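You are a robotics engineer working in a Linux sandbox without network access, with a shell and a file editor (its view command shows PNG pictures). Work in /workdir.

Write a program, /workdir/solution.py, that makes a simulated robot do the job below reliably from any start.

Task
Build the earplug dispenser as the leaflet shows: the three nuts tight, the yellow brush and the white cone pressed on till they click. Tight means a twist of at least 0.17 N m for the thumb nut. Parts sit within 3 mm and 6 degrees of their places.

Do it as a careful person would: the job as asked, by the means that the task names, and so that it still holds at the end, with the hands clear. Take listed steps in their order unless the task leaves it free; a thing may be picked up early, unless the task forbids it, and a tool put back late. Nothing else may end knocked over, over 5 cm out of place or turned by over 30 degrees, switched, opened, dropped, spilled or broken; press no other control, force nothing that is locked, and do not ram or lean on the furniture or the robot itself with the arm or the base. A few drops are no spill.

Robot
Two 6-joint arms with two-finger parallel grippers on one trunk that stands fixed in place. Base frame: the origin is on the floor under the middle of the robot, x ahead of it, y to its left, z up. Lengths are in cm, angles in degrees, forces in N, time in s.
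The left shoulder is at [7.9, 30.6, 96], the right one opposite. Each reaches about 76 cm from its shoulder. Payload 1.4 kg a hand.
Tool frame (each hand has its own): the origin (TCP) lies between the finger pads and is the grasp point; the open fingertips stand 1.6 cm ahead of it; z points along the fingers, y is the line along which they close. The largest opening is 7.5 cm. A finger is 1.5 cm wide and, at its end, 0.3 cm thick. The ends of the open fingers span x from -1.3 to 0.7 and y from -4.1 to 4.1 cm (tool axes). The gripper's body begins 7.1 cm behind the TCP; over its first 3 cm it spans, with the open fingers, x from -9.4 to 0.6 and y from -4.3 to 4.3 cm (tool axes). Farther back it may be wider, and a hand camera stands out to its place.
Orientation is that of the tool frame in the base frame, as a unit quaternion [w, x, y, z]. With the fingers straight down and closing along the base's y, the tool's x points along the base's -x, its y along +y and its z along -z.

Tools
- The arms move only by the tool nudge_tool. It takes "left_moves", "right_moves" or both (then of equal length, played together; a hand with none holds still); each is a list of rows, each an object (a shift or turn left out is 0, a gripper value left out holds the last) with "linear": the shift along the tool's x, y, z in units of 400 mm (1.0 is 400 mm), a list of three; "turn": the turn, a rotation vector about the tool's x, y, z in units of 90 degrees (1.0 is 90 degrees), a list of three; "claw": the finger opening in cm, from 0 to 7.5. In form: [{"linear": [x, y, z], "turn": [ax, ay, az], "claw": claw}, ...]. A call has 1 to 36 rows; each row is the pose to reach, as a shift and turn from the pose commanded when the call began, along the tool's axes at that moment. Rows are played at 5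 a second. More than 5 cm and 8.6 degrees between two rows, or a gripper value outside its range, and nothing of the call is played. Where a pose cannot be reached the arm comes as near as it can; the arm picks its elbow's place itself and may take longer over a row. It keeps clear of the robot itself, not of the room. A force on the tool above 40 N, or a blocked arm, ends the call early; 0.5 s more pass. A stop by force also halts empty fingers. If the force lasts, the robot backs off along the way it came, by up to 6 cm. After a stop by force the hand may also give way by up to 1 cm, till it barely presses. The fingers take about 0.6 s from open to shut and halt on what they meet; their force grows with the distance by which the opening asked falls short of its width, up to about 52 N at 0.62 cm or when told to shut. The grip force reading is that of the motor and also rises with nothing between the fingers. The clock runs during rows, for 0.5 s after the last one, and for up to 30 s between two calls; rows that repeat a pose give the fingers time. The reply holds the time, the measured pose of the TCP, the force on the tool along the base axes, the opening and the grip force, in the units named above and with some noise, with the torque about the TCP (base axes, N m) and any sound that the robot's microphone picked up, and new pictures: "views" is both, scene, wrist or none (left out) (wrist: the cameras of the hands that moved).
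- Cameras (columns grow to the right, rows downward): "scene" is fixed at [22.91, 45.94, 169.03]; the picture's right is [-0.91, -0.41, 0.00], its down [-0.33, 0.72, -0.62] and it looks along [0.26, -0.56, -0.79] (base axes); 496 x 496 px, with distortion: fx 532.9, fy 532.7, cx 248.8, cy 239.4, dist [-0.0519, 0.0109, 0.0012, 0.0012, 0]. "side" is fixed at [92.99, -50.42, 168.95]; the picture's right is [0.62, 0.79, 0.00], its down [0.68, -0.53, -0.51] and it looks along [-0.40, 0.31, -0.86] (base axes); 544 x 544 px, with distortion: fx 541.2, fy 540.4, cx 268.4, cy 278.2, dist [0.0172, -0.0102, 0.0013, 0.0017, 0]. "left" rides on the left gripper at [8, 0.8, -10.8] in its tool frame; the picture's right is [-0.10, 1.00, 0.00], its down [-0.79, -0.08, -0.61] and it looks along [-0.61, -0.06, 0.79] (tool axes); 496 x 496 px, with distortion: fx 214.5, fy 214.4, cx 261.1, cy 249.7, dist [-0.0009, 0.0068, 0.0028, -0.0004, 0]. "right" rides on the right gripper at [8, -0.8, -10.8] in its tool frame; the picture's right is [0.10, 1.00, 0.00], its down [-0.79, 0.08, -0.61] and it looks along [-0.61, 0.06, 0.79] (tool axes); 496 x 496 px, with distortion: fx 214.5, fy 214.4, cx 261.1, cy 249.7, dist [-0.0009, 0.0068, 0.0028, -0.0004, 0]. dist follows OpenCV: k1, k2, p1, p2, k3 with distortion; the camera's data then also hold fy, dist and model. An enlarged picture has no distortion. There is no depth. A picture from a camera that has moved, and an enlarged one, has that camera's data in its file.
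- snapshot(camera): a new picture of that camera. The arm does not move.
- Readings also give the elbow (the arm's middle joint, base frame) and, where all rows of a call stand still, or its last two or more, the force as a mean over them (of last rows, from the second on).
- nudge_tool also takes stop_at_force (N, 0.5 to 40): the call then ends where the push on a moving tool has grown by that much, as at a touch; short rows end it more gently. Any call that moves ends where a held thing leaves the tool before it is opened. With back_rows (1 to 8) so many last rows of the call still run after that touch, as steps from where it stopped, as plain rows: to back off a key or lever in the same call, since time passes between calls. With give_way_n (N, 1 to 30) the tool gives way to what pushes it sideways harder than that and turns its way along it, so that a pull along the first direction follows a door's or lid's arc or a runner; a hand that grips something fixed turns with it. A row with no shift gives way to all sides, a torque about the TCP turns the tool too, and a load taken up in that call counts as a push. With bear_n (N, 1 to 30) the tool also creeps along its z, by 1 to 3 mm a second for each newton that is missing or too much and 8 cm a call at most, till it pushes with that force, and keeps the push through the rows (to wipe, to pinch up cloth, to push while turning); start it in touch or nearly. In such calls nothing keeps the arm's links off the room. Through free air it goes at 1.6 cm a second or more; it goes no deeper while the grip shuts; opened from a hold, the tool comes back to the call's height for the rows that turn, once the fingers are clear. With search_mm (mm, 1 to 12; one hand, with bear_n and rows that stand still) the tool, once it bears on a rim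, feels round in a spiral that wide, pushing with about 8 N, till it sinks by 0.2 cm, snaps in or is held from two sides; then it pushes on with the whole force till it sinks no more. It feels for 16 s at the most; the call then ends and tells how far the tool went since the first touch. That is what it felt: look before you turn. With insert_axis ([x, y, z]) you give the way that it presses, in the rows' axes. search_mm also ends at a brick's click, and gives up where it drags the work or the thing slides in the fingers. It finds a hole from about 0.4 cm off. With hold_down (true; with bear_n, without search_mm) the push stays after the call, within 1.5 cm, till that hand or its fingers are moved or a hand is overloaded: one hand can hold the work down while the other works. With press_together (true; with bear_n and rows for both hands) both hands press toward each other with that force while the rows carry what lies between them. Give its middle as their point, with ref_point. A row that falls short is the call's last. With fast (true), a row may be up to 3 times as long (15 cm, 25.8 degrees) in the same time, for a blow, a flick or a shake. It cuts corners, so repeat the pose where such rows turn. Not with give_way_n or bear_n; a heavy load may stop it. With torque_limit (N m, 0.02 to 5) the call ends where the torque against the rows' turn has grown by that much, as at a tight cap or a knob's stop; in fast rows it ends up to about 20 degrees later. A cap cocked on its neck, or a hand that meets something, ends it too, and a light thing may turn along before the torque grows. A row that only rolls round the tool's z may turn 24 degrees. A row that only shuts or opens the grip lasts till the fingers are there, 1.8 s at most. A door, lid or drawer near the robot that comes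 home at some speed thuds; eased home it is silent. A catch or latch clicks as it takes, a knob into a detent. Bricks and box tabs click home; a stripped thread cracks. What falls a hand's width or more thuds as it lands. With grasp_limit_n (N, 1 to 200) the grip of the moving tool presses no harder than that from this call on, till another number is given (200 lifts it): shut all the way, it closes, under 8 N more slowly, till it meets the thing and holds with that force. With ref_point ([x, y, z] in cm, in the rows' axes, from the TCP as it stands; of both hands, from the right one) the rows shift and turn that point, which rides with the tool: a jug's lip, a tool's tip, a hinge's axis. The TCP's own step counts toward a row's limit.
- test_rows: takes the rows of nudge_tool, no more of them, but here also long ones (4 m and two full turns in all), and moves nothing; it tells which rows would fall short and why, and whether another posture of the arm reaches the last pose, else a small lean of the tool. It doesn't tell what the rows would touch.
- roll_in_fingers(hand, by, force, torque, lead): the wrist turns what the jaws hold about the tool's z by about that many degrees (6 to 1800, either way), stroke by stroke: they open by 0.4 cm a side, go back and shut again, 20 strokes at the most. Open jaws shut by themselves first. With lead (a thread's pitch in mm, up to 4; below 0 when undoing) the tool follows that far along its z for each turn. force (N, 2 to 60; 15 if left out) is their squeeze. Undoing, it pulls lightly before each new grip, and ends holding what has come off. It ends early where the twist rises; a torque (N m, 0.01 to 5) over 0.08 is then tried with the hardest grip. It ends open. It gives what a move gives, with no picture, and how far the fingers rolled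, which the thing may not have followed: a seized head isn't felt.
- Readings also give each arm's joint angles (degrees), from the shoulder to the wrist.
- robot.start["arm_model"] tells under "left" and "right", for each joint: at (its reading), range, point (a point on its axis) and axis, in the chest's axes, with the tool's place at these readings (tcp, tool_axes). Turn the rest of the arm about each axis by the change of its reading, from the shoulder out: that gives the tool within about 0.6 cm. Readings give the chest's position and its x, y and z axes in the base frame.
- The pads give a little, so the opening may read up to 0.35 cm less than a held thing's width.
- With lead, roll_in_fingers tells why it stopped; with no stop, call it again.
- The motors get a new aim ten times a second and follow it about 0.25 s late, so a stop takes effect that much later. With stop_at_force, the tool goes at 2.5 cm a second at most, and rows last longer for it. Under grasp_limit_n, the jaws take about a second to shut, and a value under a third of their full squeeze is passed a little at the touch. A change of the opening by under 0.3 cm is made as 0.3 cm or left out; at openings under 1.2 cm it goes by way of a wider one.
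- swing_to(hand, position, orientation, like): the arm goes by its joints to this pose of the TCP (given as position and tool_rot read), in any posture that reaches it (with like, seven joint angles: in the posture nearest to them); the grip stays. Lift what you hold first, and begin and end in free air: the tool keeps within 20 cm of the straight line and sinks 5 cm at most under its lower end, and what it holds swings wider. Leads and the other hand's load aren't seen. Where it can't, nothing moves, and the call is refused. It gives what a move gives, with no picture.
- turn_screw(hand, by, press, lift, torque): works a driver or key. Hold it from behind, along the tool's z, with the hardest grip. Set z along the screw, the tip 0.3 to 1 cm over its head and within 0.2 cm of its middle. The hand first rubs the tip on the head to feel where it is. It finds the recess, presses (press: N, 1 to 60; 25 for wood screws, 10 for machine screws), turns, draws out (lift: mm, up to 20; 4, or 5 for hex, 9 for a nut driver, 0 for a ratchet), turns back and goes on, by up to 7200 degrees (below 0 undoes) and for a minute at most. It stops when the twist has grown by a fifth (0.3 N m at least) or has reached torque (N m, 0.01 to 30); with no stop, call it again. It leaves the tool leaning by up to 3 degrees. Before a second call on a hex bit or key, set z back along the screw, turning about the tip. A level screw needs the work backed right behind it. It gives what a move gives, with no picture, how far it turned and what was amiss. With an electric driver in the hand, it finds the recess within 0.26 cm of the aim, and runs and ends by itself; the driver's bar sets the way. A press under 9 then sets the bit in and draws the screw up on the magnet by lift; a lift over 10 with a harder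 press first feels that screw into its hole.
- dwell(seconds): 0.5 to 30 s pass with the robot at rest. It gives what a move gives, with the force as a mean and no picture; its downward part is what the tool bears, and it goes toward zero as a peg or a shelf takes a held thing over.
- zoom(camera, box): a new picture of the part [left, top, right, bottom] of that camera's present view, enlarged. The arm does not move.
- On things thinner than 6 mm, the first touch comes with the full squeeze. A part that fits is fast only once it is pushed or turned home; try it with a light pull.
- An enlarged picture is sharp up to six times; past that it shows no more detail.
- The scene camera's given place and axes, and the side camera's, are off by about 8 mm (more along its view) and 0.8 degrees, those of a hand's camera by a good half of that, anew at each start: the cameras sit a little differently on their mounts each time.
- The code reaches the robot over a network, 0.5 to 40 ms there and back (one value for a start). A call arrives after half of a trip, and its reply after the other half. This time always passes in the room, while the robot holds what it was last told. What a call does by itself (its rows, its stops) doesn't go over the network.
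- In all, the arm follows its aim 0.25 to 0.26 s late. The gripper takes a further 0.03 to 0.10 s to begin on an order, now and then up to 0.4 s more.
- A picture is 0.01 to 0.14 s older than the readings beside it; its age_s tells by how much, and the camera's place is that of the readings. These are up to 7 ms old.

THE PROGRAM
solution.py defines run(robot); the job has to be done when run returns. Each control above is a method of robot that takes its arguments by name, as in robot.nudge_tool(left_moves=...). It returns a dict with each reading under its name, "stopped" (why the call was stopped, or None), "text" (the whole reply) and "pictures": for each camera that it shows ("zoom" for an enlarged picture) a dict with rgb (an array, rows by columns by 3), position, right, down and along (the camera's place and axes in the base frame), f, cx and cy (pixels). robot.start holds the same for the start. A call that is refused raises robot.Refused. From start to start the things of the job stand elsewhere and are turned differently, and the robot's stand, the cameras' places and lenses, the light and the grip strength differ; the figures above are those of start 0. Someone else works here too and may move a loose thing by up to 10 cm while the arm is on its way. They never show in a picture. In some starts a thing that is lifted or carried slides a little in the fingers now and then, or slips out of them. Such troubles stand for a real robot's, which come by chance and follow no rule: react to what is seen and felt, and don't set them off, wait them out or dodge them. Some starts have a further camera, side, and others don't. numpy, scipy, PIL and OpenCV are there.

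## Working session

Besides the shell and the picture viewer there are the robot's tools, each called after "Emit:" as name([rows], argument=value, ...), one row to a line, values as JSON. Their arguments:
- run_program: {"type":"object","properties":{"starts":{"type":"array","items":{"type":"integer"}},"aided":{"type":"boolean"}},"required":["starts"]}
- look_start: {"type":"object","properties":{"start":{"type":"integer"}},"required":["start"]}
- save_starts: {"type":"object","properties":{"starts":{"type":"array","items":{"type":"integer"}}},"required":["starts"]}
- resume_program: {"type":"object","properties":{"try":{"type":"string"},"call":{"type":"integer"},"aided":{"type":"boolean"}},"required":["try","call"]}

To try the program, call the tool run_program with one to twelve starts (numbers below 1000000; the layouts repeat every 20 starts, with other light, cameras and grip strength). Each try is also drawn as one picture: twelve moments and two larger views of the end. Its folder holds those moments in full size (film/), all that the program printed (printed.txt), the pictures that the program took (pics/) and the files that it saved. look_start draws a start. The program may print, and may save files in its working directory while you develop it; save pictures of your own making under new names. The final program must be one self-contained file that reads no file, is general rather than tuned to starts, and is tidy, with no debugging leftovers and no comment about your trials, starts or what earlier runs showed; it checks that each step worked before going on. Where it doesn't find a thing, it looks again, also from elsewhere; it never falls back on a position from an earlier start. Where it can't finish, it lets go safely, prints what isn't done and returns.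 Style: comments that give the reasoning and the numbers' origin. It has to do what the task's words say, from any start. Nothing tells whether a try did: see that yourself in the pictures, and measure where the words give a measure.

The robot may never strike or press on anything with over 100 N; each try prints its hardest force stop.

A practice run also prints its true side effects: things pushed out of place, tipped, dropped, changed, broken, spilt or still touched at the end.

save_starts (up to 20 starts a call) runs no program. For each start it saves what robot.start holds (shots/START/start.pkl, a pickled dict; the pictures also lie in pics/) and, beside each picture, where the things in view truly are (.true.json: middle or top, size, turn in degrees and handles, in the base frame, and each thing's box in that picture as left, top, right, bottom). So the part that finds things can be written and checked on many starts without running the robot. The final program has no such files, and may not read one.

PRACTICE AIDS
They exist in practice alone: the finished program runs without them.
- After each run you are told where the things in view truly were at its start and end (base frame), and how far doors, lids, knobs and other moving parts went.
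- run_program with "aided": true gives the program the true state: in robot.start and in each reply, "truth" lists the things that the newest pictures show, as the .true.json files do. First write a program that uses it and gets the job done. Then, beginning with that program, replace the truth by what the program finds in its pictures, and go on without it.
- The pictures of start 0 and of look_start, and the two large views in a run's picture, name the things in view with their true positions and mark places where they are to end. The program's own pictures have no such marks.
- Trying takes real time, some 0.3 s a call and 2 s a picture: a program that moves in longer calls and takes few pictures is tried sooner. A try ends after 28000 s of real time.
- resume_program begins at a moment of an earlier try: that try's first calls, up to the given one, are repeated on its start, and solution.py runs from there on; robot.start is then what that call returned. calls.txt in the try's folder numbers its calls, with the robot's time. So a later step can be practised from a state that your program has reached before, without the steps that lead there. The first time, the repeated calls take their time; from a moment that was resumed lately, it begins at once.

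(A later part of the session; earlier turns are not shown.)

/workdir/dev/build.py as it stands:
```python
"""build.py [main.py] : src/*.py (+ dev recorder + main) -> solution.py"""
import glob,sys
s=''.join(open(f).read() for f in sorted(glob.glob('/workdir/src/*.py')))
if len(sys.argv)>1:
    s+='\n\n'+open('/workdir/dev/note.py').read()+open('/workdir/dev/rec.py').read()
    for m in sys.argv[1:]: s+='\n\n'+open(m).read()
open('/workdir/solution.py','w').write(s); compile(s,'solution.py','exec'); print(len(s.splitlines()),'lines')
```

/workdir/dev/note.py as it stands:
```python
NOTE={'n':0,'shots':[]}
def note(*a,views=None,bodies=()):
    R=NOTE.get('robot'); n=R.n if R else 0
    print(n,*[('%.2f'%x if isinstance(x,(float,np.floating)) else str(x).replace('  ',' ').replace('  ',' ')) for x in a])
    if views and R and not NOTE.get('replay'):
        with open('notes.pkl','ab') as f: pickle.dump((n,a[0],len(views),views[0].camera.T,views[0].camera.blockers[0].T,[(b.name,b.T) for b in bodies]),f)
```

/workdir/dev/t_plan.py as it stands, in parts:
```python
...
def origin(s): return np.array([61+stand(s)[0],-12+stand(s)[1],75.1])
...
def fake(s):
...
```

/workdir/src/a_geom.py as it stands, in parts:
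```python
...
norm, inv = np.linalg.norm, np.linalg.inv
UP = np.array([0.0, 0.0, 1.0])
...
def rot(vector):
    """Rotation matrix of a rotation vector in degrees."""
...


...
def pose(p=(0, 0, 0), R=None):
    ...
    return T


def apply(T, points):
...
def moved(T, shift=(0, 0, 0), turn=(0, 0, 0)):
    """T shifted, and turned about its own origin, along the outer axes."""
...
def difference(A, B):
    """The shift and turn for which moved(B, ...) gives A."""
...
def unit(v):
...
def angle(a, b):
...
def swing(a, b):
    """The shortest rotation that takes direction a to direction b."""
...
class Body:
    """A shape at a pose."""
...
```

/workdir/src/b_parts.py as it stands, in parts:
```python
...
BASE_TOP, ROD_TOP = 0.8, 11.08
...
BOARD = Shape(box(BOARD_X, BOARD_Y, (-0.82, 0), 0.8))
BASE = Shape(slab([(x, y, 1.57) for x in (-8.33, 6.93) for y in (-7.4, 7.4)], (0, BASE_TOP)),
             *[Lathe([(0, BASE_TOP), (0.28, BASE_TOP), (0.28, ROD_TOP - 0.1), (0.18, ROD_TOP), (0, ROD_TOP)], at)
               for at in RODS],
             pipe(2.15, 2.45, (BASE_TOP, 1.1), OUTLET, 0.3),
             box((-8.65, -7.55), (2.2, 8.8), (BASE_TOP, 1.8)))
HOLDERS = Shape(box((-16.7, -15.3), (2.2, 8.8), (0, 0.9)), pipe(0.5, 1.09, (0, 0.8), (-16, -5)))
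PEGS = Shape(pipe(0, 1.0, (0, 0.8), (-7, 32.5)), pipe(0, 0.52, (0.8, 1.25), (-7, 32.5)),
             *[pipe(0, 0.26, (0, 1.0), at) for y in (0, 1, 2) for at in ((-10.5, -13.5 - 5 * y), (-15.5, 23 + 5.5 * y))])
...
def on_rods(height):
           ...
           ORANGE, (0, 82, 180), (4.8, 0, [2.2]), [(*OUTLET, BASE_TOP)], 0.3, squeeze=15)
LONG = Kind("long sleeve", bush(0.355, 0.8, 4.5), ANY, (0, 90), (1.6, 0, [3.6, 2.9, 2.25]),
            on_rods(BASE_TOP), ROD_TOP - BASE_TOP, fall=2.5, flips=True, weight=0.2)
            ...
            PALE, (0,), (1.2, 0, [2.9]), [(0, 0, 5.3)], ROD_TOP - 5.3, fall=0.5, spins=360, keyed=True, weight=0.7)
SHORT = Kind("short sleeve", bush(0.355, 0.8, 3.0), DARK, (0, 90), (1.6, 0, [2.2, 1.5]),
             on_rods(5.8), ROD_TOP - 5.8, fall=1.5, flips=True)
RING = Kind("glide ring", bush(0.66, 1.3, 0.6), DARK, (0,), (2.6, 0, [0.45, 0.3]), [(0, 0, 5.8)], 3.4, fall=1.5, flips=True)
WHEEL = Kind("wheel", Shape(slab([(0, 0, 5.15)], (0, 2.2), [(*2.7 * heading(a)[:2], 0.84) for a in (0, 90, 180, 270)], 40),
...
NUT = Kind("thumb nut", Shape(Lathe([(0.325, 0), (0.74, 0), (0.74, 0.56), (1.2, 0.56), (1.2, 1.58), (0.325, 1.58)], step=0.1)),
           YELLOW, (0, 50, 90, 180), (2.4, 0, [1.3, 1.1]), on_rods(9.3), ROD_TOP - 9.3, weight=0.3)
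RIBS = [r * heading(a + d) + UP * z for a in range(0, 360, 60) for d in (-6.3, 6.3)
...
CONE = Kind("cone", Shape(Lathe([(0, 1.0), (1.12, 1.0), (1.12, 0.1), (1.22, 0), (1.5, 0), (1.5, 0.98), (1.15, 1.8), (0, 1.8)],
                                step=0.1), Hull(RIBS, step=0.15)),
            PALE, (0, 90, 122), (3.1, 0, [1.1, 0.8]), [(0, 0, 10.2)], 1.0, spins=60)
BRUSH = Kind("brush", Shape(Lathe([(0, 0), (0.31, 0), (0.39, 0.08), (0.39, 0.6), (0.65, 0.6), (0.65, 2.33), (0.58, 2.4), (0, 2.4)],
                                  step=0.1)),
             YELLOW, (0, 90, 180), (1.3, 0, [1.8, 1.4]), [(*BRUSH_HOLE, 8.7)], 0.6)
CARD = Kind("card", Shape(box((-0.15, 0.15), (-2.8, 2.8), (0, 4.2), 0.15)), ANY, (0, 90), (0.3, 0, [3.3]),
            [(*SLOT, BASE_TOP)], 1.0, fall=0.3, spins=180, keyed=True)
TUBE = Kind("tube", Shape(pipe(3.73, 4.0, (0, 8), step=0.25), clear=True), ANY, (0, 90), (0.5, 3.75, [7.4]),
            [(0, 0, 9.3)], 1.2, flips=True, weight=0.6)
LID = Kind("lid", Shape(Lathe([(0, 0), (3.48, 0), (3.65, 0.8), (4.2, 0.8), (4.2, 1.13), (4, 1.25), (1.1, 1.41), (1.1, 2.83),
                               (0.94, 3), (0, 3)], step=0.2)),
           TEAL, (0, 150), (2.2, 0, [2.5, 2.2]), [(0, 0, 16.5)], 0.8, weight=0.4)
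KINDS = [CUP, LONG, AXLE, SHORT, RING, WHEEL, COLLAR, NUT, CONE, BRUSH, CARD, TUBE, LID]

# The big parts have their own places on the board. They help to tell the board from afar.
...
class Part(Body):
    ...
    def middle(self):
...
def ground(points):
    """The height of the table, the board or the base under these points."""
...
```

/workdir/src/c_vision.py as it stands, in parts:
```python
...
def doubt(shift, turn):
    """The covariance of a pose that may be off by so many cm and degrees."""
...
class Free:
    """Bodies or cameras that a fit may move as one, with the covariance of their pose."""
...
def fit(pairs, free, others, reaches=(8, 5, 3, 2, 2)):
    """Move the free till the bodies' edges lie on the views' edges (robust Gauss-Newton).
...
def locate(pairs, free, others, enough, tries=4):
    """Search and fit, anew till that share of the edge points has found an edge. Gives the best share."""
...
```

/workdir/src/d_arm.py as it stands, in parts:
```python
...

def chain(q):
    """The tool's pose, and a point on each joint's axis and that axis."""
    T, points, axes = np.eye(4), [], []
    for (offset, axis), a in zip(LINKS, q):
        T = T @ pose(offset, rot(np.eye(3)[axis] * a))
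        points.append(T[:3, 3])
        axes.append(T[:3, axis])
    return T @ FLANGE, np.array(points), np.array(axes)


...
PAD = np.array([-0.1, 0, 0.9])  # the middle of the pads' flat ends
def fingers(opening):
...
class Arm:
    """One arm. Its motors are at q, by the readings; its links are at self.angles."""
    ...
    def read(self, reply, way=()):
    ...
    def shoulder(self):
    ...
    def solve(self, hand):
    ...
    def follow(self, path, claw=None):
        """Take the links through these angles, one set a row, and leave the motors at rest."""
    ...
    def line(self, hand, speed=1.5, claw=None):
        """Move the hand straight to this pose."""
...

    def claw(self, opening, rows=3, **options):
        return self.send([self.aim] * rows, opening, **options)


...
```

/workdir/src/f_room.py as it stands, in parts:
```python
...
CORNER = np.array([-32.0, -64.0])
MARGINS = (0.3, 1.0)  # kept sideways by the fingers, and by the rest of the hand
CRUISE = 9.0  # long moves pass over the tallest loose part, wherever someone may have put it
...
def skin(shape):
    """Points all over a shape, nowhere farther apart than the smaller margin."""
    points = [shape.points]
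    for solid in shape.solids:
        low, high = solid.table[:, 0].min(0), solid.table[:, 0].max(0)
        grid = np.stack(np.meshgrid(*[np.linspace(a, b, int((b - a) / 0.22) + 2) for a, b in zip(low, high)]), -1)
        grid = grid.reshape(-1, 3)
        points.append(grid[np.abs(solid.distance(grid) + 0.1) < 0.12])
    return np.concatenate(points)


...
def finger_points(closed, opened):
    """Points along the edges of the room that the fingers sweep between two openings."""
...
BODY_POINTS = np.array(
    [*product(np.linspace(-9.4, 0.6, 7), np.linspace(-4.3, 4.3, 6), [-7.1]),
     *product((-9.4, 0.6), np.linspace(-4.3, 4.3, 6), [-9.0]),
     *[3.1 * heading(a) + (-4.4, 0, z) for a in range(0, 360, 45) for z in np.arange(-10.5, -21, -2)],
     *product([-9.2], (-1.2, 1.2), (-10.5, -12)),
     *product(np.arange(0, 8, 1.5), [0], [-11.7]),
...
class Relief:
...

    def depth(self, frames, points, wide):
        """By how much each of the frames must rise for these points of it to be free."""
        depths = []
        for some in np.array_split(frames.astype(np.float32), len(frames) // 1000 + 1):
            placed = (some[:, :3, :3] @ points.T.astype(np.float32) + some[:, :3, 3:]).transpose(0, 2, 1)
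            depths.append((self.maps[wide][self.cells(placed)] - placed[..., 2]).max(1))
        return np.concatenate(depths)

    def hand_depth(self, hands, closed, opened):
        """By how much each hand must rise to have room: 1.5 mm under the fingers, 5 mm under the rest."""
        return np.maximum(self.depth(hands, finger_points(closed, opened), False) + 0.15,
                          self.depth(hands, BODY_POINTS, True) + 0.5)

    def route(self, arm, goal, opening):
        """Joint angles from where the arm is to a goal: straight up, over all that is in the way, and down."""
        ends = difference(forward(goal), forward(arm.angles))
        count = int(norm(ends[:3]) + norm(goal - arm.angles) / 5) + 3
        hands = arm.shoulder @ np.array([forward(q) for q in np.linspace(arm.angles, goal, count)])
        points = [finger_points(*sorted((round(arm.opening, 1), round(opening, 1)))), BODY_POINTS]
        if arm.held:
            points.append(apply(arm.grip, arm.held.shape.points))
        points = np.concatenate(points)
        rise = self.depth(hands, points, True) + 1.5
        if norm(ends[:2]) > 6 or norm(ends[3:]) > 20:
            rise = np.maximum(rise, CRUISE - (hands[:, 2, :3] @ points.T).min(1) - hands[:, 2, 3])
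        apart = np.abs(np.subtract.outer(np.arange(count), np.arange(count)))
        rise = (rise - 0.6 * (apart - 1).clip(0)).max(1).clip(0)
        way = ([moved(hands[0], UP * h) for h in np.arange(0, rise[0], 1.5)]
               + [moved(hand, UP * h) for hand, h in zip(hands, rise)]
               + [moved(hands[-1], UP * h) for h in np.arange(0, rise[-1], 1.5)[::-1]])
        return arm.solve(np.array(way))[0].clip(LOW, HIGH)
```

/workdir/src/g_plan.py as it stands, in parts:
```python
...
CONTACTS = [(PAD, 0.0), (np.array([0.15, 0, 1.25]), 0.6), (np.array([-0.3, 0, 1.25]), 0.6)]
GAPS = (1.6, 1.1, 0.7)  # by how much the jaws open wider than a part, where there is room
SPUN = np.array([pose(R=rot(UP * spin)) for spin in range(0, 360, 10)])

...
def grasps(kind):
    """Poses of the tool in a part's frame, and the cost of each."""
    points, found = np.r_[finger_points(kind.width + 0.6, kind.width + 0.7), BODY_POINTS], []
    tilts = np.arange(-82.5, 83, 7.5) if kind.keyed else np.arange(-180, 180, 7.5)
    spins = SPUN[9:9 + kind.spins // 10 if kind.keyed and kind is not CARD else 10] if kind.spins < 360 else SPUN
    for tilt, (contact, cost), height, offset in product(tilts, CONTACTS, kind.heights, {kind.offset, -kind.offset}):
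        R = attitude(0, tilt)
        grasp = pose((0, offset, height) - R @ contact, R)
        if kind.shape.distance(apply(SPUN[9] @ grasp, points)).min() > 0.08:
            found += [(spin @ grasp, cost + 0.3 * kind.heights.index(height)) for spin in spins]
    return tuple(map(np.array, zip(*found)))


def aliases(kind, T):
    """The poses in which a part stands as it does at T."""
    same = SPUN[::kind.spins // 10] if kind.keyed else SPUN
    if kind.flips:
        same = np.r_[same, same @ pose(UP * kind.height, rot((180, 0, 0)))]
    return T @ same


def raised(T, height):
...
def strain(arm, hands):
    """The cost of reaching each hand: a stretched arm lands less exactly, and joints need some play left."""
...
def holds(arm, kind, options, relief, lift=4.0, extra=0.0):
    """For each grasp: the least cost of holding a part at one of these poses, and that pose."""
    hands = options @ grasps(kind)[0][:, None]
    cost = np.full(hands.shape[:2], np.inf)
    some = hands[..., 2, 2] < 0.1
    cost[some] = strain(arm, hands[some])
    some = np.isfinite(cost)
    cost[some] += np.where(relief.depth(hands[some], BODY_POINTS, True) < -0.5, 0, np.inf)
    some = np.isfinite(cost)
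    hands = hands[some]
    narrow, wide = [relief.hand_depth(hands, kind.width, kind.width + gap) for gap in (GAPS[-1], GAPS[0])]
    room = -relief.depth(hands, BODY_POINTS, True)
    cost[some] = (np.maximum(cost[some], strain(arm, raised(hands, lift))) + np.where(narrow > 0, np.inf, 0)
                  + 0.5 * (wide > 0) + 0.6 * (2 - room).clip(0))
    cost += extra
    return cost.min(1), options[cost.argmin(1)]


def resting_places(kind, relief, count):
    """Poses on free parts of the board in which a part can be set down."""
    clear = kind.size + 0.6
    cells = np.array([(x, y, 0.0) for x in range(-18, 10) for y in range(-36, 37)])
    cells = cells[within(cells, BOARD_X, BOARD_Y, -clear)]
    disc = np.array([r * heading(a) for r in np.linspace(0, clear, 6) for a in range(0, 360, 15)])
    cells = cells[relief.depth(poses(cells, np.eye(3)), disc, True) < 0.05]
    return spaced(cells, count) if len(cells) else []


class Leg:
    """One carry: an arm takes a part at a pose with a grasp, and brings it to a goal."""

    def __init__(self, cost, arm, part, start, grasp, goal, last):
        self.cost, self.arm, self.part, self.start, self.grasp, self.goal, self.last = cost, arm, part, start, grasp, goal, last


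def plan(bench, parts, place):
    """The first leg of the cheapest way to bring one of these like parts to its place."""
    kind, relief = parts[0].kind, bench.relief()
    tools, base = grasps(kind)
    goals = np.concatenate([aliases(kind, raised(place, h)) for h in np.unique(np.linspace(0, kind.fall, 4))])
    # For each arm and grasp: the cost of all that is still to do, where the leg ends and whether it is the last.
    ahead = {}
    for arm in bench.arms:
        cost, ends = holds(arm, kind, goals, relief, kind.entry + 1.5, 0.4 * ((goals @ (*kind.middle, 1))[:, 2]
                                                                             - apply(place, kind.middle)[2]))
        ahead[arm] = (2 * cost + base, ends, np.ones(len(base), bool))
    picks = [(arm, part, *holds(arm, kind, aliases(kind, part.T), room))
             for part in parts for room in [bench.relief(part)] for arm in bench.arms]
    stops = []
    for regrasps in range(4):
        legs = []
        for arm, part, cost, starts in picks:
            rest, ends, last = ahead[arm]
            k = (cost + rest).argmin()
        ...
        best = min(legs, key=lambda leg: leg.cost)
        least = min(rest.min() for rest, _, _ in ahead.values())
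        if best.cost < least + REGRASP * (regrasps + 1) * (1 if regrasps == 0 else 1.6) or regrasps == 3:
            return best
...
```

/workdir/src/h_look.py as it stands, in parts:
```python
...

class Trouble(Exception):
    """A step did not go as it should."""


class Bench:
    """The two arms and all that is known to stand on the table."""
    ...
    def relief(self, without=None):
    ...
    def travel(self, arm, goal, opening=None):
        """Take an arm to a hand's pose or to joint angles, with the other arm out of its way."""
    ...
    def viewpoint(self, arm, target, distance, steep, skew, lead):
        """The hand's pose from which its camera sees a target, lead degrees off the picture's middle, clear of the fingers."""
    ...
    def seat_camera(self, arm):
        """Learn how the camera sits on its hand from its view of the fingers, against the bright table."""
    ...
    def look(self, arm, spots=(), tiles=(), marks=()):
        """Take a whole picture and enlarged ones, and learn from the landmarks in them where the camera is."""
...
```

```bash
cd /workdir && python - <<'EOF'
import re
def sub(f,a,b,n=1):
    s=open(f).read(); assert a in s,(f,a); open(f,'w').write(s.replace(a,b) if n==0 else s.replace(a,b,n))
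open('/workdir/dev/ed.py','w').write('''def sub(f,a,b,n=1):
    f=f if f.startswith('/') else '/workdir/src/'+f+'.py'
    s=open(f).read(); assert a in s,(f,a); open(f,'w').write(s.replace(a,b) if n==0 else s.replace(a,b,n))
def between(f,a,b,new):
    """replace from the start of a up to (not including) b; b None: to the end"""
    f=f if f.startswith('/') else '/workdir/src/'+f+'.py'
    s=open(f).read(); i=s.index(a); j=len(s) if b is None else s.index(b,i+1); open(f,'w').write(s[:i]+new+s[j:])
''')
import sys; sys.path.insert(0,'dev')
from ed import *
sub('f_room','MARGINS = (0.3, 1.0)  # kept sideways by the fingers, and by the rest of the hand','MARGINS = (0.13, 0.38, 1.0)  # kept sideways: the fingers keep one, the rest of the hand the next')
sub('f_room','/ 0.22) + 2','/ 0.16) + 2')
between('f_room','    def hand_depth','    def route','')
sub('f_room','def depth(self, frames, points, wide):','def depth(self, frames, points, margin=2):')
sub('f_room','self.maps[wide]','self.maps[margin]')
sub('f_room','self.depth(hands, points, True)','self.depth(hands, points)')
sub('f_room','''    def route''','''    def fits(self, hands, width, gap, margin):
        """Which of the hands have room to open by a gap: 1.5 mm under the fingers, 4 mm under the rest."""
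        return ((self.depth(hands, finger_points(width, width + gap), margin) < -0.15)
                & (self.depth(hands, BODY_POINTS, margin + 1) < -0.4))

    def route''')
sub('g_plan','GAPS = (1.6, 1.1, 0.7)  # by how much the jaws open wider than a part, where there is room\nSPUN = np.array([pose(R=rot(UP * spin)) for spin in range(0, 360, 10)])',
 'ROOMS = [(1.6, 1, 0.0), (0.8, 1, 0.5), (0.4, 0, 2.5)]  # how much wider than a part the jaws open, margin, cost\nSPUN = np.array([pose(R=rot(UP * spin)) for spin in range(0, 360, 5)])')
sub('g_plan','np.arange(-82.5, 83, 7.5) if kind.keyed else np.arange(-180, 180, 7.5)','np.arange(-30, 83, 4) if kind.keyed else np.arange(-180, 180, 4)')
sub('g_plan','spins = SPUN[9:9 + kind.spins // 10 if kind.keyed and kind is not CARD else 10] if kind.spins < 360 else SPUN','across = pose(R=rot(UP * 90))  # the only way to take the card\n    spins = SPUN[:kind.spins // 5] if kind.keyed and kind is not CARD else [across]')
sub('g_plan','SPUN[9] @ grasp','across @ grasp')
sub('g_plan','SPUN[::kind.spins // 10]','SPUN[::kind.spins // 5]')
between('g_plan','    some = np.isfinite(cost)\n','    cost += extra','''    some = np.isfinite(cost)
    cost[some] += np.where(relief.depth(hands[some], BODY_POINTS[-12:], 1) < 0, 0, np.inf)  # the camera rules out most
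    some = np.isfinite(cost)
    hands = hands[some]
    cramped = np.full(len(hands), np.inf)
    for gap, margin, price in ROOMS:
        rest = np.isinf(cramped)
        cramped[rest] = np.where(relief.fits(hands[rest], kind.width, gap, margin), price, np.inf)
    cost[some] = (np.maximum(cost[some], strain(arm, raised(hands, lift))) + cramped
                  + 0.6 * (2 + relief.depth(hands, BODY_POINTS)).clip(0, 2))
''')
sub('g_plan','disc, True)','disc)')
sub('b_parts','[3.6, 2.9, 2.25]','[3.6, 2.9, 2.25, 4.2]')
sub('b_parts','[2.2, 1.5]','[2.2, 1.5, 2.75]')
sub('b_parts','[0.45, 0.3]','[0.45, 0.7]')
sub('b_parts','[1.8, 1.4]','[1.8, 1.4, 2.2]')
sub('b_parts','NUT, CONE, BRUSH, CARD, TUBE, LID]\n','NUT, BRUSH, CONE, CARD, TUBE, LID]\n')
EOF
cd dev; seq 0 19 | timeout 570 xargs -P2 -n1 python t_plan.py | sed 's/ |cu[^|]*//; s/|ax[^|]*//'
```

```text
0:|lo 0.8R56>56 1.9L34>56 10.9L56>56R40>40 |sh 0.0R60>60 0.0R48>48 0.0R40>40 |gl 3.3R52>52 |wh 1.9L62>62 |co 0.0R46>46 |th 0.0R60>60 0.6L56>56 0.4R61>40 |br 6.1R47>48 |co 9.8R38>92 |ca 2.4L54>54 |tu 0.1R52>56 |li 0.0R52>52 20s 366M
2:|lo 0.8R56>56 0.1R44>44 4.7L56>56R40>40 |sh 0.0R60>60 0.0R48>48 1.1R22>68 |gl 3.3R52>52 |wh 1.9L62>62 |co 0.1R46>46 |th 0.0R60>60 1.4R56>56 infR180>180 |br 6.1R47>48 |co 0.7R39>44 |ca 2.4L54>54 |tu 1.6R60>60 |li 0.0R47>52 51s 366M
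3:|lo 0.4R52>52 1.0R56>56 4.0L44>44R36>36 |sh 0.0R56>56 0.0R44>44 3.4R52>52 |gl 1.8R48>48 |wh 4.1L50>50R42>42 |co 0.0R42>42 |th 0.0R56>56 1.0R56>56 2.4R42>48 |br 4.2R47>48 |co infR176>58 |ca 3.4R22>22 |tu infR9>16 |li 0.0R44>52 37s 366M
5:|lo 0.8R56>56 0.0R48>48 1.0R56>56 |sh 0.0R60>60 0.0R48>48 3.3R48>48 |gl 3.3R52>52 |wh 1.9L62>62 |co 0.0R46>46 |th 0.0R60>60 0.7L82>68 2.7R18>48 |br 6.1R41>48 |co 0.7R34>44 |ca 2.4L54>54 |tu 0.0R52>52 |li 0.0R45>52 11s 367M
4:|lo 0.8R56>56 0.0R48>48 4.0L32>32R40>40 |sh 0.0R60>60 0.0R48>48 0.0R40>40 |gl 3.3R52>52 |wh 1.9L62>62 |co 0.0R46>46 |th 0.0R60>60 0.0L64>64 0.2R56>56 |br 6.1R40>48 |co 0.9R43>44 |ca 2.4L54>54 |tu 2.4R53>60 |li 0.1R48>48 19s 366M
6:|lo 0.0R32>32 0.0R32>32 0.0R28>28 |sh 0.0R24>24 0.0R32>32 3.4R34>56 |gl 0.9R20>20 |wh 0.1R38>38 |co 0.0R10>10 |th 0.0R20>20 0.3R4>4 0.8R22>32 |br 1.5R10>16 |co 1.9R45>80 |ca 0.6L50>50 |tu 0.0R44>44 |li 0.0R16>16 19s 367M
8:|lo 0.8R56>56 0.5L56>56 4.0L24>24R40>40 |sh 0.6R56>56 0.0R48>48 0.0R40>40 |gl 3.3R52>52 |wh 1.9L62>62 |co 0.1R46>46 |th 0.0R60>60 0.0L60>60 0.1R56>56 |br 6.1R48>48 |co 0.7R43>44 |ca 2.4L54>54 |tu 0.1R56>56 |li 0.0R52>52 20s 367M
7:|lo 0.8R56>56 0.2L56>56 4.0L24>24R40>40 |sh 0.0R60>60 0.0R48>48 0.0R40>40 |gl 3.3R52>52 |wh 1.9L62>62 |co 0.0R46>46 |th 0.0R60>60 0.6L80>80 2.7R42>48 |br infR177>180 |co 1.3R39>40 |ca 2.4L54>54 |tu infR18>16 |li 0.0R52>52 51s 367M
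9:|lo 0.0R52>52 0.0R28>28 0.1R28>28 |sh 0.0R24>24 0.0R4>4 0.7R30>60 |gl 0.9R20>20 |wh 0.1R38>38 |co 0.0R10>10 |th 0.0R20>20 0.2L60>60 0.2R0>0 |br 1.5R17>16 |co 0.1R11>20 |ca 0.6L50>50 |tu 0.0R48>56 |li 0.0R16>16 19s 367M
10:|lo 0.8R56>56 2.0L56>56 5.3L42>48R48>48 |sh 0.0R60>60 0.0R48>48 0.0R40>40 |gl 3.3R52>52 |wh 1.9L62>62 |co 0.1R46>46 |th 0.0R60>60 1.2L52>52 0.1R56>56 |br 6.1R43>48 |co 1.9R40>48 |ca 2.4L54>54 |tu 1.8R51>60 |li 0.0R52>52 17s 369M
11:|lo 0.8R56>56 0.2L56>56 3.0R56>56 |sh 0.0R60>60 0.0R48>48 2.4R48>48 |gl 3.3R52>52 |wh 1.9L62>62 |co 0.0R46>46 |th 0.0R60>60 1.4R56>56 1.1R59>36 |br 12.4R73>20R48>48 |co 4.1R41>48 |ca 2.4L54>54 |tu infR18>16 |li 0.0R47>52 15s 367M
12:|lo 0.8R56>56 0.2L56>56 4.0L20>20R40>40 |sh 0.0R60>60 0.0R48>48 0.0R40>40 |gl 3.3R52>52 |wh 1.9L62>62 |co 0.0R46>46 |th 0.0R60>60 0.0L60>60 2.7R12>48 |br 7.8R49>48 |co 9.9R36>92 |ca 2.4L54>54 |tu infR19>16 |li 0.0R45>52 21s 366M
14:|lo 0.8R56>56 0.2L56>56 5.1L54>36R48>48 |sh 0.6R56>56 0.0R48>48 3.7R52>52 |gl 3.3R52>52 |wh 1.9L62>62 |co 0.0R46>46 |th 0.0R60>60 0.2L64>64 2.7R42>48 |br 6.1R41>48 |co 0.7R43>44 |ca 2.4L54>54 |tu 0.0R56>56 |li 0.0R52>60 18s 366M
13:|lo 0.9R56>56 0.2L56>56 1.3R56>56 |sh 0.0R60>60 0.0R48>48 0.0R40>40 |gl 3.3R52>52 |wh 1.9L62>62 |co 0.1R46>46 |th 0.0R60>60 1.5R56>56 infR180>180 |br 6.1R49>48 |co 10.1R52>38R24>68 |ca 2.4L54>54 |tu infR9>16 |li 0.0R52>52 67s 364M
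16:|lo 4.4L32>32R52>52 1.7L56>56 5.1L56>56R36>36 |sh 0.0R60>60 0.0R44>44 0.1R36>36 |gl 1.8R48>48 |wh 4.1L50>50R42>42 |co 0.1R46>46 |th 0.0R56>56 1.6L82>68 2.3R14>44 |br 4.2R47>48 |co 0.5R60>68 |ca 3.4R22>22 |tu 0.1R56>56 |li 0.0R48>48 25s 364M
15:|lo 0.4R52>52 0.0R44>44 1.4R56>56 |sh 0.0R60>60 0.0R44>44 infR180>180 |gl 1.8R48>48 |wh 4.1L50>50R42>42 |co 0.1R38>38 |th 0.0R56>56 1.0L72>72 0.2R56>56 |br 13.6R11>10R62>28R48>48 |co 0.5R48>48 |ca 3.4R22>22 |tu infR19>16 |li 0.0R48>48 62s 367M
17:|lo 0.8R56>56 0.1R44>44 4.0L20>20R40>40 |sh 0.0R60>60 0.0R48>48 1.2R19>72 |gl 3.3R52>52 |wh 1.9L62>62 |co 0.1R46>46 |th 0.0R60>60 1.4R56>56 3.3R40>52 |br 6.4R57>48 |co 0.7R32>44 |ca 2.4L54>54 |tu 0.0R56>56 |li 0.0R48>52 19s 367M
18:|lo 0.0R28>28 0.0R28>28 0.3R48>48 |sh 0.0R24>24 0.0R36>36 0.0R28>28 |gl infR180>0 |wh 0.1R38>38 |co 0.0R10>10 |th 0.0R20>20 0.3R4>4 0.3R28>28 |br 1.5R13>16 |co 0.7R15>8 |ca 0.6L50>50 |tu 0.2R46>56 |li 0.0R16>16 20s 366M
19:|lo 0.8R56>56 0.5L56>56 4.0L52>52R40>40 |sh 0.0R60>60 0.0R48>48 0.0R40>40 |gl 3.3R52>52 |wh 1.9L62>62 |co 0.0R46>46 |th 0.0R60>60 0.3L60>60 3.1R48>48 |br 6.1R47>48 |co 1.4R42>40 |ca 2.4L54>54 |tu 0.2R54>56 |li 0.0R52>52 17s 369MTraceback (most recent call last):
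  File "/workdir/dev/t_plan.py", line 27, in <module>
    for s in sys.argv[1:]: one(int(s))
                           ~~~^^^^^^^^
  File "/workdir/dev/t_plan.py", line 19, in one
    L=plan(B,[p for p in B.loose if p.kind is k],pose(pl))
  File "/workdir/src/g_plan.py", line 90, in plan
    kind, relief = parts[0].kind, bench.relief()
                   ~~~~~^^^
IndexError: list index out of range
```

```bash
cd /workdir/dev && cat > /tmp/t.py <<'EOF'
import sys; sys.path.insert(0,'/workdir/dev')
from t_plan import *
for s in range(20):
    B=fake(s)
    print(s,[(p.name[:5],p.middle[:2].round(1).tolist(),round(d,1)) for p in B.loose for d in[min(norm((p.middle-a.shoulder[:3,3])[:2]) for a in B.arms)] if d>62])
import json
print([(t['name'],np.array(t.get('middle',t.get('centre')))-origin(1)) for f in glob.glob('/workdir/shots/1/pics/*side.true.json') for t in (lambda j: j if isinstance(j,list) else j['things'])(json.load(open(f))) if 'nut' in t['name'] or 'sleeve' in t['name']])
st=pickle.load(open('/workdir/shots/0/start.pkl','rb')); print([(j['range']) for j in st['arm_model']['right']['joints']])
EOF
python /tmp/t.py; cat hand1.py; ls ../runs/012_start0
```

```text
0 [('long ', [14.1, 29.4], np.float64(70.2)), ('tube', [5.1, -40.3], np.float64(64.1))]
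1 [('tube', [9.4, -34.0], np.float64(66.4)), ('thumb', [13.7, -14.3], np.float64(68.8))]
2 [('long ', [11.6, 37.1], np.float64(66.8)), ('tube', [14.6, -29.4], np.float64(70.5)), ('thumb', [13.5, -14.3], np.float64(68.6))]
3 [('short', [13.4, -18.3], np.float64(68.6)), ('tube', [9.9, -38.8], np.float64(69.8)), ('cone', [13.0, -25.8], np.float64(69.2))]
4 [('tube', [10.9, -38.7], np.float64(69.0))]
5 [('short', [13.0, -9.7], np.float64(68.5))]
6 []
7 [('tube', [14.6, -34.7], np.float64(71.6)), ('brush', [14.0, -10.9], np.float64(69.4))]
8 [('tube', [8.8, -32.5], np.float64(65.4))]
9 []
10 [('long ', [13.0, 34.2], np.float64(68.4)), ('tube', [8.4, -36.3], np.float64(66.0))]
11 [('short', [12.1, -22.9], np.float64(67.3)), ('tube', [14.8, -34.4], np.float64(71.7))]
12 [('tube', [14.2, -34.0], np.float64(71.0)), ('brush', [12.6, -16.1], np.float64(67.7))]
13 [('tube', [11.4, -40.4], np.float64(70.1)), ('thumb', [13.5, -9.7], np.float64(69.0)), ('cone', [11.5, -11.0], np.float64(66.9))]
14 [('short', [13.8, -22.1], np.float64(68.9)), ('tube', [6.9, -34.5], np.float64(64.1))]
15 [('short', [13.8, -5.1], np.float64(69.3)), ('tube', [14.8, -30.4], np.float64(72.0))]
16 [('long ', [12.5, 36.5], np.float64(68.3)), ('tube', [6.2, -37.0], np.float64(65.7))]
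17 [('tube', [7.0, -35.6], np.float64(64.4))]
18 []
19 [('tube', [5.2, -39.2], np.float64(63.9)), ('thumb', [13.0, -19.3], np.float64(68.0))]
[('long sleeve', array([-21.8,  35.7,  -0.3])), ('long sleeve', array([-19.2,  24.6,   2.2])), ('long sleeve', array([-14.2,  37. ,   2.2])), ('short sleeve', array([-10.5, -13.5,   1.5])), ('short sleeve', array([ -7.5, -23.2,   1.5])), ('short sleeve', array([-10.5, -23.5,   1.5])), ('thumb nut', array([ 13.7, -14.3,  -0.3])), ('thumb nut', array([-13.2,  -9.3,   0.8]))]
from load import *
R=records('/workdir/runs/012_start0'); HV=[]
A=Arm.__new__(Arm); A.side='right'
for n,k,r in R:
    if 'right_gripper_width' in r: w=r['right_gripper_width']; q=A.motor_angles(r); H=pose(SHOULDERS['right'])@forward(q)
    if n=='zoom': p=decode(r)['pictures']['zoom']; HV.append((View(p,Camera(camera_pose(p))),H,w,q))
if __name__=='__main__':
    mont([bright(v.rgb,.5) for v,H,w,q in HV],'/tmp/a.png',4,size=480)
calls.txt
film
film.png
log.txt
printed.txt
rec.pkl
solution.pyTraceback (most recent call last):
  File "/tmp/t.py", line 8, in <module>
    st=pickle.load(open('/workdir/shots/0/start.pkl','rb')); print([(j['range']) for j in st['arm_model']['right']['joints']])
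                                                                                          ~~~~~~~~~~~~~~~~~~~~~~~~^^^^^^^^^^
KeyError: 'joints'
```

```bash
cd /workdir && python - <<'EOF'
import sys; sys.path.insert(0,'dev')
from ed import *
# planner: wall grasps, leaning picks, re-choosable legs
sub('g_plan','    for tilt, (contact, cost), height, offset in product(tilts, CONTACTS, kind.heights','''    # A wall is taken where it crosses the fingers, which is farther back the flatter they lie.
    contacts = CONTACTS + [(np.array([0.15, 0, z]), 0.6) for z in (0.5, 0.0) if kind is TUBE]
    for tilt, (contact, cost), height, offset in product(tilts, contacts, kind.heights''')
sub('b_parts','(0.5, 3.75, [7.4])','(0.5, 3.75, [7.4, 7.7])')
sub('b_parts','[1.3, 1.1]','[1.3, 1.1, 1.6]')
between('g_plan','class Leg:','def plan','''def picks(arm, part, relief):
    """As holds, where a part lies. A small one may be taken with sloping jaws, which right it as they close."""
    kind, options = part.kind, aliases(part.kind, part.T)
    cost, starts = holds(arm, kind, options, relief)
    if cost.min() > 2 and kind.size < 2.6 and not kind.keyed:
        for slope in (-7, 7, -14, 14, -21, 21):
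            lean = pose(UP * kind.heights[0], rot((0, slope, 0))) @ pose(-UP * kind.heights[0])
            other, leaning = holds(arm, kind, options @ lean, relief, extra=(slope / 9) ** 2)
            better = other < cost
            cost[better], starts[better] = other[better], leaning[better]
    return cost, starts


class Leg:
    """One carry: an arm takes a part with the grasp that is best for the pick and for what lies ahead."""

    def __init__(self, arm, part, pick, ahead):
        self.arm, self.part, self.ahead = arm, part, ahead
        k = (pick[0] + ahead[0]).argmin()
        self.cost, self.grasp = pick[0][k] + ahead[0][k], grasps(part.kind)[0][k]
        self.start, self.goal, self.last = pick[1][k], ahead[1][k].copy(), ahead[2][k]


''')
between('g_plan','    picks = [(arm','        least =','''    ways = [(arm, part, picks(arm, part, room)) for part in parts for room in [bench.relief(part)] for arm in bench.arms]
    stops = []
    for regrasps in range(4):
        best = min((Leg(arm, part, pick, ahead[arm]) for arm, part, pick in ways), key=lambda leg: leg.cost)
''')
sub('g_plan','''        least = min(rest.min() for rest, _, _ in ahead.values())
        if best.cost < least + REGRASP * (regrasps + 1) * (1 if regrasps == 0 else 1.6) or regrasps == 3:''','''        least = min(rest.min() for rest, _, _ in ahead.values()) + min(pick[0].min() for _, _, pick in ways)
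        if best.cost <= least + REGRASP * (2 * regrasps + 1) or regrasps == 3:''')
sub('d_arm','''

def chain(q):''','''LANDING = np.array([0.1, 0.25, 0.45, 0.3, 0.13, 0.12])  # degrees by which a joint that moves misses its goal


def chain(q):''')
sub('d_arm','''    def claw(self''','''    def settle(self, goal, point, weights, tries=10):
        """Trim the hand toward a goal till the weighted miss, at a point of the tool frame, is under 1.

        A joint that is left alone stays put, so each trim moves only those that help more than they scatter."""
        for left in range(tries, -1, -1):
            at = apply(self.hand, point)
            miss = weights @ np.r_[apply(goal, point) - at, difference(goal, self.hand)[3:]]
            if norm(miss) < 1 + 0.08 * (tries - left) or not left:
                note("settle", tries - left, norm(miss))
                return norm(miss)
            rates, trims = weights @ self.rates(self.angles, at), []
            for joints in list(product((0, 1), repeat=6))[1:]:
                J = rates * joints
                step = np.linalg.solve(J.T @ J + 0.02 * np.eye(6), J.T @ miss)
                trims.append((norm(miss - J @ step) ** 2 + 0.4 * norm(J * LANDING) ** 2, step))
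            self.follow([self.angles + min(trims, key=lambda trim: trim[0])[1]])

    def claw(self''')
sub('h_look','''class Trouble''','''SURVEY = {"right": [((-10, 10), -15), ((-11, -12), 15), ((-11, -34), -10)], "left": [((-10, 12), 15), ((-11, 34), -5)]}


class Trouble''')
sub('h_look','''0, 0])}


SURVEY''','''0, 0])}
SURVEY''')
EOF
cat > src/i_job.py <<'EOF'


# ---------------------------------------------------------------- taking and placing

def turned(spread, R):
    """A pose's covariance, given along the axes R, along the world's."""
    both = np.kron(np.eye(2), R)
    return both @ spread @ both.T


def unspun(spread, part):
    """A covariance without the turn about a round part's own axis, which no picture shows."""
    if part.kind.spins:
        return spread
    axis = np.r_[0, 0, 0, part.T[:3, 2]]
    return inv(inv(spread) + 100 * np.outer(axis, axis))


def extent(part, margin=0.0):
    points = apply(part.T, part.kind.corners)
    return points + margin * unit(points - part.middle)


class Handling(Bench):
    """Moving one part at a time."""

    def refit(self, part, views, shift=0.4, turn=6):
        """Find a part anew near where it is thought to lie. Gives the share of its edges that showed."""
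        pairs = list(product(views, [part]))
        spread = doubt((shift, shift, shift / 3), min(turn, 2.5 * turn / part.kind.size))
        share = locate(pairs, Free([part], unspun(spread, part), pose(part.middle)), self.bodies, 0.6)
        # On level ground it can only lie in a few ways, which settles its height and tilt.
        corners, axis = extent(part), part.T[:3, 2]
        floor = ground(corners)
        rests = [*part.kind.rests, 180 * part.kind.flips]
        rest = min(rests, key=lambda tilt: abs(tilt - angle(axis, UP)))
        if np.ptp(floor) == 0 and abs(corners[:, 2].min() - floor[0]) < 0.3 and abs(rest - angle(axis, UP)) < 8 and rest % 90 == 0:
            R = swing(axis, rot(rest * unit(np.cross(UP, axis))) @ UP) @ part.T[:3, :3]
            part.T = pose(part.middle - R @ part.kind.middle, R)
            part.T = raised(part.T, floor[0] - extent(part)[:, 2].min())
            spread = doubt((0.1, 0.1, 0.05), (0.2, 0.2, 2))
            share = fit(pairs, Free([part], unspun(spread, part), pose(part.middle)), self.bodies)[0]
        note("refit", part.name, share, part.T[:3, 3], angle(part.T[:3, 2], UP), views=views, bodies=self.bodies)
        return share

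    def look_at_held(self, arm, spots):
        """Measure how the held part sits in the fingers."""
        part = arm.held
        views = self.look(arm, spots)
        before = part.T
        # The jaws centre it and set it square; along them it may have slid or swung.
        spread = turned(doubt((0.12, 0.05, 0.12), (1.5, 3, 1.5)), arm.hand[:3, :3])
        free = Free([part], unspun(spread, part), pose(apply(arm.hand, PAD)))
        share = locate(list(product(views, [part])), free, self.bodies, 0.55)
        arm.grip = inv(arm.hand) @ part.T
        note("held", part.name, share, np.kron(np.eye(2), arm.hand[:3, :3].T) @ difference(free.T, free.start),
             np.sqrt(np.diag(free.spread)), views=views, bodies=self.bodies)
        return share

    def gap(self, hand, part):
        """How much wider than a part the jaws have room to open there."""
        relief = self.relief(part)
        return next((gap for gap, margin, _ in ROOMS if relief.fits(hand[None], part.kind.width, gap, margin)[0]), ROOMS[-1][0])

    def take(self, leg):
        """Pick up the leg's part. Gives the leg as it is after a close look."""
        arm, part, kind = leg.arm, leg.part, leg.part.kind
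        for _ in range(2):
            hand = leg.start @ leg.grasp
            above = max(extent(part)[:, 2].max() - apply(hand, PAD)[2], 0) + 1.3
            self.travel(arm, raised(hand, above + 2.5), min(kind.width + 3, 7.4))
            views = self.look(arm, [extent(part, 0.7)])
            if self.refit(part, views[1:]) < 0.3:
                raise Trouble(f"the {kind.name} is not where it was seen")
            leg = Leg(arm, part, picks(arm, part, self.relief(part)), leg.ahead)
            if np.isinf(leg.cost):
                raise Trouble(f"the {kind.name} can't be reached")
            change = difference(leg.start @ leg.grasp, hand)
            if norm(change[:3]) < 1.5 and norm(change[3:]) < 12:
                break
        hand = leg.start @ leg.grasp
        opening = kind.width + self.gap(hand, part)
        slack = np.diag(1 / np.array([0.13, 0.13, 0.13, 2.5, 2.5, 3]))
        arm.line(raised(hand, above), claw=opening)
        arm.settle(raised(hand, above), PAD, slack / (1 + opening - kind.width))
        arm.line(hand, 0.6)
        arm.settle(hand, PAD, slack, 6)
        arm.claw(0, 6, grasp_limit_n=kind.squeeze)
        note("took", kind.name, arm.side, arm.opening, arm.reply[arm.side + "_grip_force"], difference(arm.hand, hand))
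        if not kind.width - 0.6 < arm.opening < kind.width + 0.4:
            raise Trouble(f"the fingers missed the {kind.name}")
        # The jaws have drawn the part to their middle and set it square.
        axis = leg.start[:3, 2] * np.sign(leg.start[:3, 2] @ part.T[:3, 2])
        R = swing(part.T[:3, 2], axis) @ part.T[:3, :3]
        part.T = pose(apply(leg.start, kind.middle) - R @ kind.middle, R)
        leg.goal = leg.goal @ inv(leg.start) @ part.T
        miss = difference(inv(arm.hand) @ hand, np.eye(4)) * (1, 0, 1, 0, 1, 0)
        arm.held, arm.grip = part, pose(miss[:3], rot(miss[3:])) @ inv(hand) @ part.T
        arm.line(raised(arm.hand, 2.5), 0.8)
        return leg

    def align(self, arm, goal, point, height):
        """Bring the held part to where the shoulder alone, lowering it by this height, takes it to a goal."""
        hand = goal @ inv(arm.grip)
        sink = arm.rates(arm.solve(hand)[0], point)[:3, 1]
        hand = moved(hand, sink * height / sink[2])
        weights = np.diag(1 / np.array([0.05, 0.05, 0.25, 1.5, 1.5, 0.5 if arm.held.kind.spins == 360 else 3]))
        weights[:2, 2] = -sink[:2] / sink[2] * weights[0, 0]
        if norm(difference(hand, arm.hand)[:3]) > 0.5:
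            arm.line(hand, 0.6)
        return arm.settle(hand, apply(arm.grip @ inv(goal), point), weights)

    def put(self, leg, place):
        """Bring the held part to the leg's goal and let go of it there."""
        arm, part, kind, goal = leg.arm, leg.part, leg.part.kind, leg.goal
        lowest = apply(goal, kind.corners)[:, 2].min()
        entry = place[2, 3] + kind.entry - lowest if leg.last else 0.0
        point = np.r_[goal[:2, 3], lowest + entry]
        spots = [np.r_[apply(raised(goal, entry + 1), kind.corners), [point - UP]]]
        if leg.last and kind.spins == 360:
            spots = [rod + np.r_[np.eye(3), -np.eye(3)] * 2 for rod in np.array(on_rods(ROD_TOP + 0.5))]

        def height():
            return (part.middle - apply(goal, kind.middle))[2]

        self.travel(arm, raised(goal, entry + 1.5) @ inv(arm.grip))
        self.look_at_held(arm, spots)
        self.align(arm, raised(goal, entry), point, 0.5)
        for attempt in range(4):
            self.look_at_held(arm, spots)
            self.align(arm, raised(goal, entry), point, 0.5)
            depth = min(entry, 0.5)
            for push in range(4):
                rate = arm.rates(arm.angles, point)[2, 1]
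                arm.follow([arm.angles + np.eye(6)[1] * (entry - depth - 0.1 - 0.3 * push - height()) / rate])
                note("sink", height() - entry, difference(part.T, goal), arm.reply[arm.side + "_ft_force"])
                if height() < entry - depth + 0.1:
                    break
            else:
                arm.line(raised(arm.hand, 0.6))
                continue
            break
        for _ in range(3):
            if height() > 0.15:
                arm.line(raised(goal, -0.1) @ inv(arm.grip), 0.8)
                note("down", height(), difference(part.T, goal), arm.reply[arm.side + "_ft_force"])

    def let_go(self, arm):
        part = arm.held
        arm.held = None
        arm.claw(part.kind.width + self.gap(arm.hand, part))
        arm.line(raised(arm.hand, max(extent(part)[:, 2].max() - apply(arm.hand, PAD)[2], 0) + 3), 0.8)
EOF
cat > dev/common.py <<'EOF'
KN={k.name:k for k in KINDS}
def layout(robot):
    LAY=pickle.load(open('/workdir/dev/lay.pkl','rb')); st=lambda s:{3:(0,-5),15:(0,-5),16:(0,-5),6:(-15,-15),9:(-15,-15),18:(-15,-15)}.get(s,(0,0))
    C=np.array([t['centre'] for t in robot.start['truth']])
    s=min(LAY,key=lambda s:np.sort([norm(C-apply(T,KN[n].middle)-(61+st(s)[0],-12+st(s)[1],75.1),axis=1).min() for n,T in LAY[s]])[:9].sum())
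    note('layout',s); return s,[Part(KN[n],T) for n,T in LAY[s]]
def begin(robot,sides=('right','left')):
    B=Bench(robot); s,P=layout(robot); B.loose=B.laid+P; B.layout=s
    for A in B.arms:
        if A.side in sides:
            B.seat_camera(A)
            for t,skew in SURVEY[A.side]:
                B.travel(A,B.viewpoint(A,np.array([*t,0.]),40,32,skew,20),.3); B.look(A,tiles=[(40,0,240),(230,0,240)],marks=B.laid)
    return B
def save(B):
    """checkpoint for resume_program, keyed by the robot's clock"""
    import os
    d={'arms':[{k:v for k,v in vars(A).items() if k not in('robot','held','reply','lens')}|{'held':B.loose.index(A.held) if A.held else None,'lens':{**A.lens,'rgb':[0]*496},'reply':{**A.reply,'pictures':None}} for A in B.arms],
       'loose':[(p.name,p.T) for p in B.loose],'built':[(p.name,p.T) for p in B.built]}
    os.makedirs('ck',exist_ok=True); pickle.dump(d,open('ck_%d.pkl'%NOTE['robot'].n,'wb')); note('SAVED')
def restore(robot,f,cls):
    d=pickle.load(open(f,'rb')); B=cls.__new__(cls); B.robot=robot
    B.fixed=[Body(n,sh,np.eye(4)) for n,sh in(("board", BOARD), ("base", BASE), ("holders", HOLDERS), ("pegs", PEGS))]
    B.loose=[Part(KN[n],T) for n,T in d['loose']]; B.built=[Part(KN[n],T) for n,T in d['built']]; B.arms=[]; B.laid=[]
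    for a in d['arms']:
        A=Arm.__new__(Arm); vars(A).update(a); A.robot=robot; A.held=None if a['held'] is None else B.loose[a['held']]; B.arms.append(A)
    return B
EOF
cat > dev/m_try1.py <<'EOF'
def main(robot):
    B=begin(robot); B.__class__=Handling; save(B)
    for k in KINDS[:7]:
        for pl in k.places:
            for i in range(3):
                L=plan(B,[p for p in B.loose if p.kind is k],pose(pl)); note('LEG',k.name,L.arm.side,L.cost,L.last,B.arms[0].reply['clock'])
                L=B.take(L); B.put(L,pose(pl)); B.let_go(L.arm); p=L.part
                p.T=raised(L.goal,(pl[2] if L.last else 0)-apply(L.goal,k.corners)[:,2].min()); T=p.T
                V=B.look(L.arm,[extent(p,.7)]); B.refit(p,V[1:],.15,2); note('END',difference(p.T,T))
                if L.last: break
            B.loose.remove(p); B.built.append(p); save(B)
EOF
cd dev; echo 2 3 7 13 15 11| timeout 400 xargs -P2 -n1 python t_plan.py | sed 's/ |cu[^|]*//; s/|ax[^|]*//'; cd ..; python dev/build.py dev/common.py dev/m_try1.py
```

```text
3:|lo 0.4R52>52 1.0R56>56 4.0L44>44R36>36 |sh 0.0R56>56 0.0R44>44 3.4R52>52 |gl 1.8R48>48 |wh 4.1L50>50R42>42 |co 0.0R42>42 |th 0.0R56>56 1.0R56>56 2.4R42>48 |br 4.2R47>48 |co infR176>180 |ca 3.4R22>22 |tu 1.6R65>72 |li 0.0R44>52 22s 368M
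2:|lo 0.8R56>56 0.1R44>44 4.7L56>56R40>40 |sh 0.0R60>60 0.0R48>48 1.1R22>68 |gl 3.3R52>52 |wh 1.9L62>62 |co 0.1R46>46 |th 0.0R60>60 1.4R56>56 3.8R48>48 |br 6.1R47>48 |co 0.7R39>44 |ca 2.4L54>54 |tu 0.9R64>64 |li 0.0R47>52 23s 367M
7:|lo 0.8R56>56 0.2L56>56 4.0L24>24R40>40 |sh 0.0R60>60 0.0R48>48 0.0R40>40 |gl 3.3R52>52 |wh 1.9L62>62 |co 0.0R46>46 |th 0.0R60>60 0.6L80>80 2.7R42>48 |br 12.0R51>52 |co 1.3R39>40 |ca 2.4L54>54 |tu 2.2R65>72 |li 0.0R52>52 28s 367M
13:|lo 0.9R56>56 0.2L56>56 1.3R56>56 |sh 0.0R60>60 0.0R48>48 0.0R40>40 |gl 3.3R52>52 |wh 1.9L62>62 |co 0.1R46>46 |th 0.0R60>60 1.5R56>56 infR180>180 |br 6.1R49>48 |co 9.2R49>34R24>68 |ca 2.4L54>54 |tu 1.5R65>72 |li 0.0R52>52 48s 366M
11:|lo 0.8R56>56 0.2L56>56 3.0R56>56 |sh 0.0R60>60 0.0R48>48 2.4R48>48 |gl 3.3R52>52 |wh 1.9L62>62 |co 0.0R46>46 |th 0.0R60>60 1.4R56>56 1.1R59>36 |br 12.4R73>20R48>48 |co 4.1R41>48 |ca 2.4L54>54 |tu 2.6R64>72 |li 0.0R47>52 23s 367M
15:|lo 0.4R52>52 0.0R44>44 1.4R56>56 |sh 0.0R60>60 0.0R44>44 7.2R52>52 |gl 1.8R48>48 |wh 4.1L50>50R42>42 |co 0.1R38>38 |th 0.0R56>56 1.0L72>72 0.2R56>56 |br 13.6R11>10R62>28R48>48 |co 0.5R48>48 |ca 3.4R22>22 |tu 2.5R64>72 |li 0.0R48>48 69s 366M
1663 lines
```

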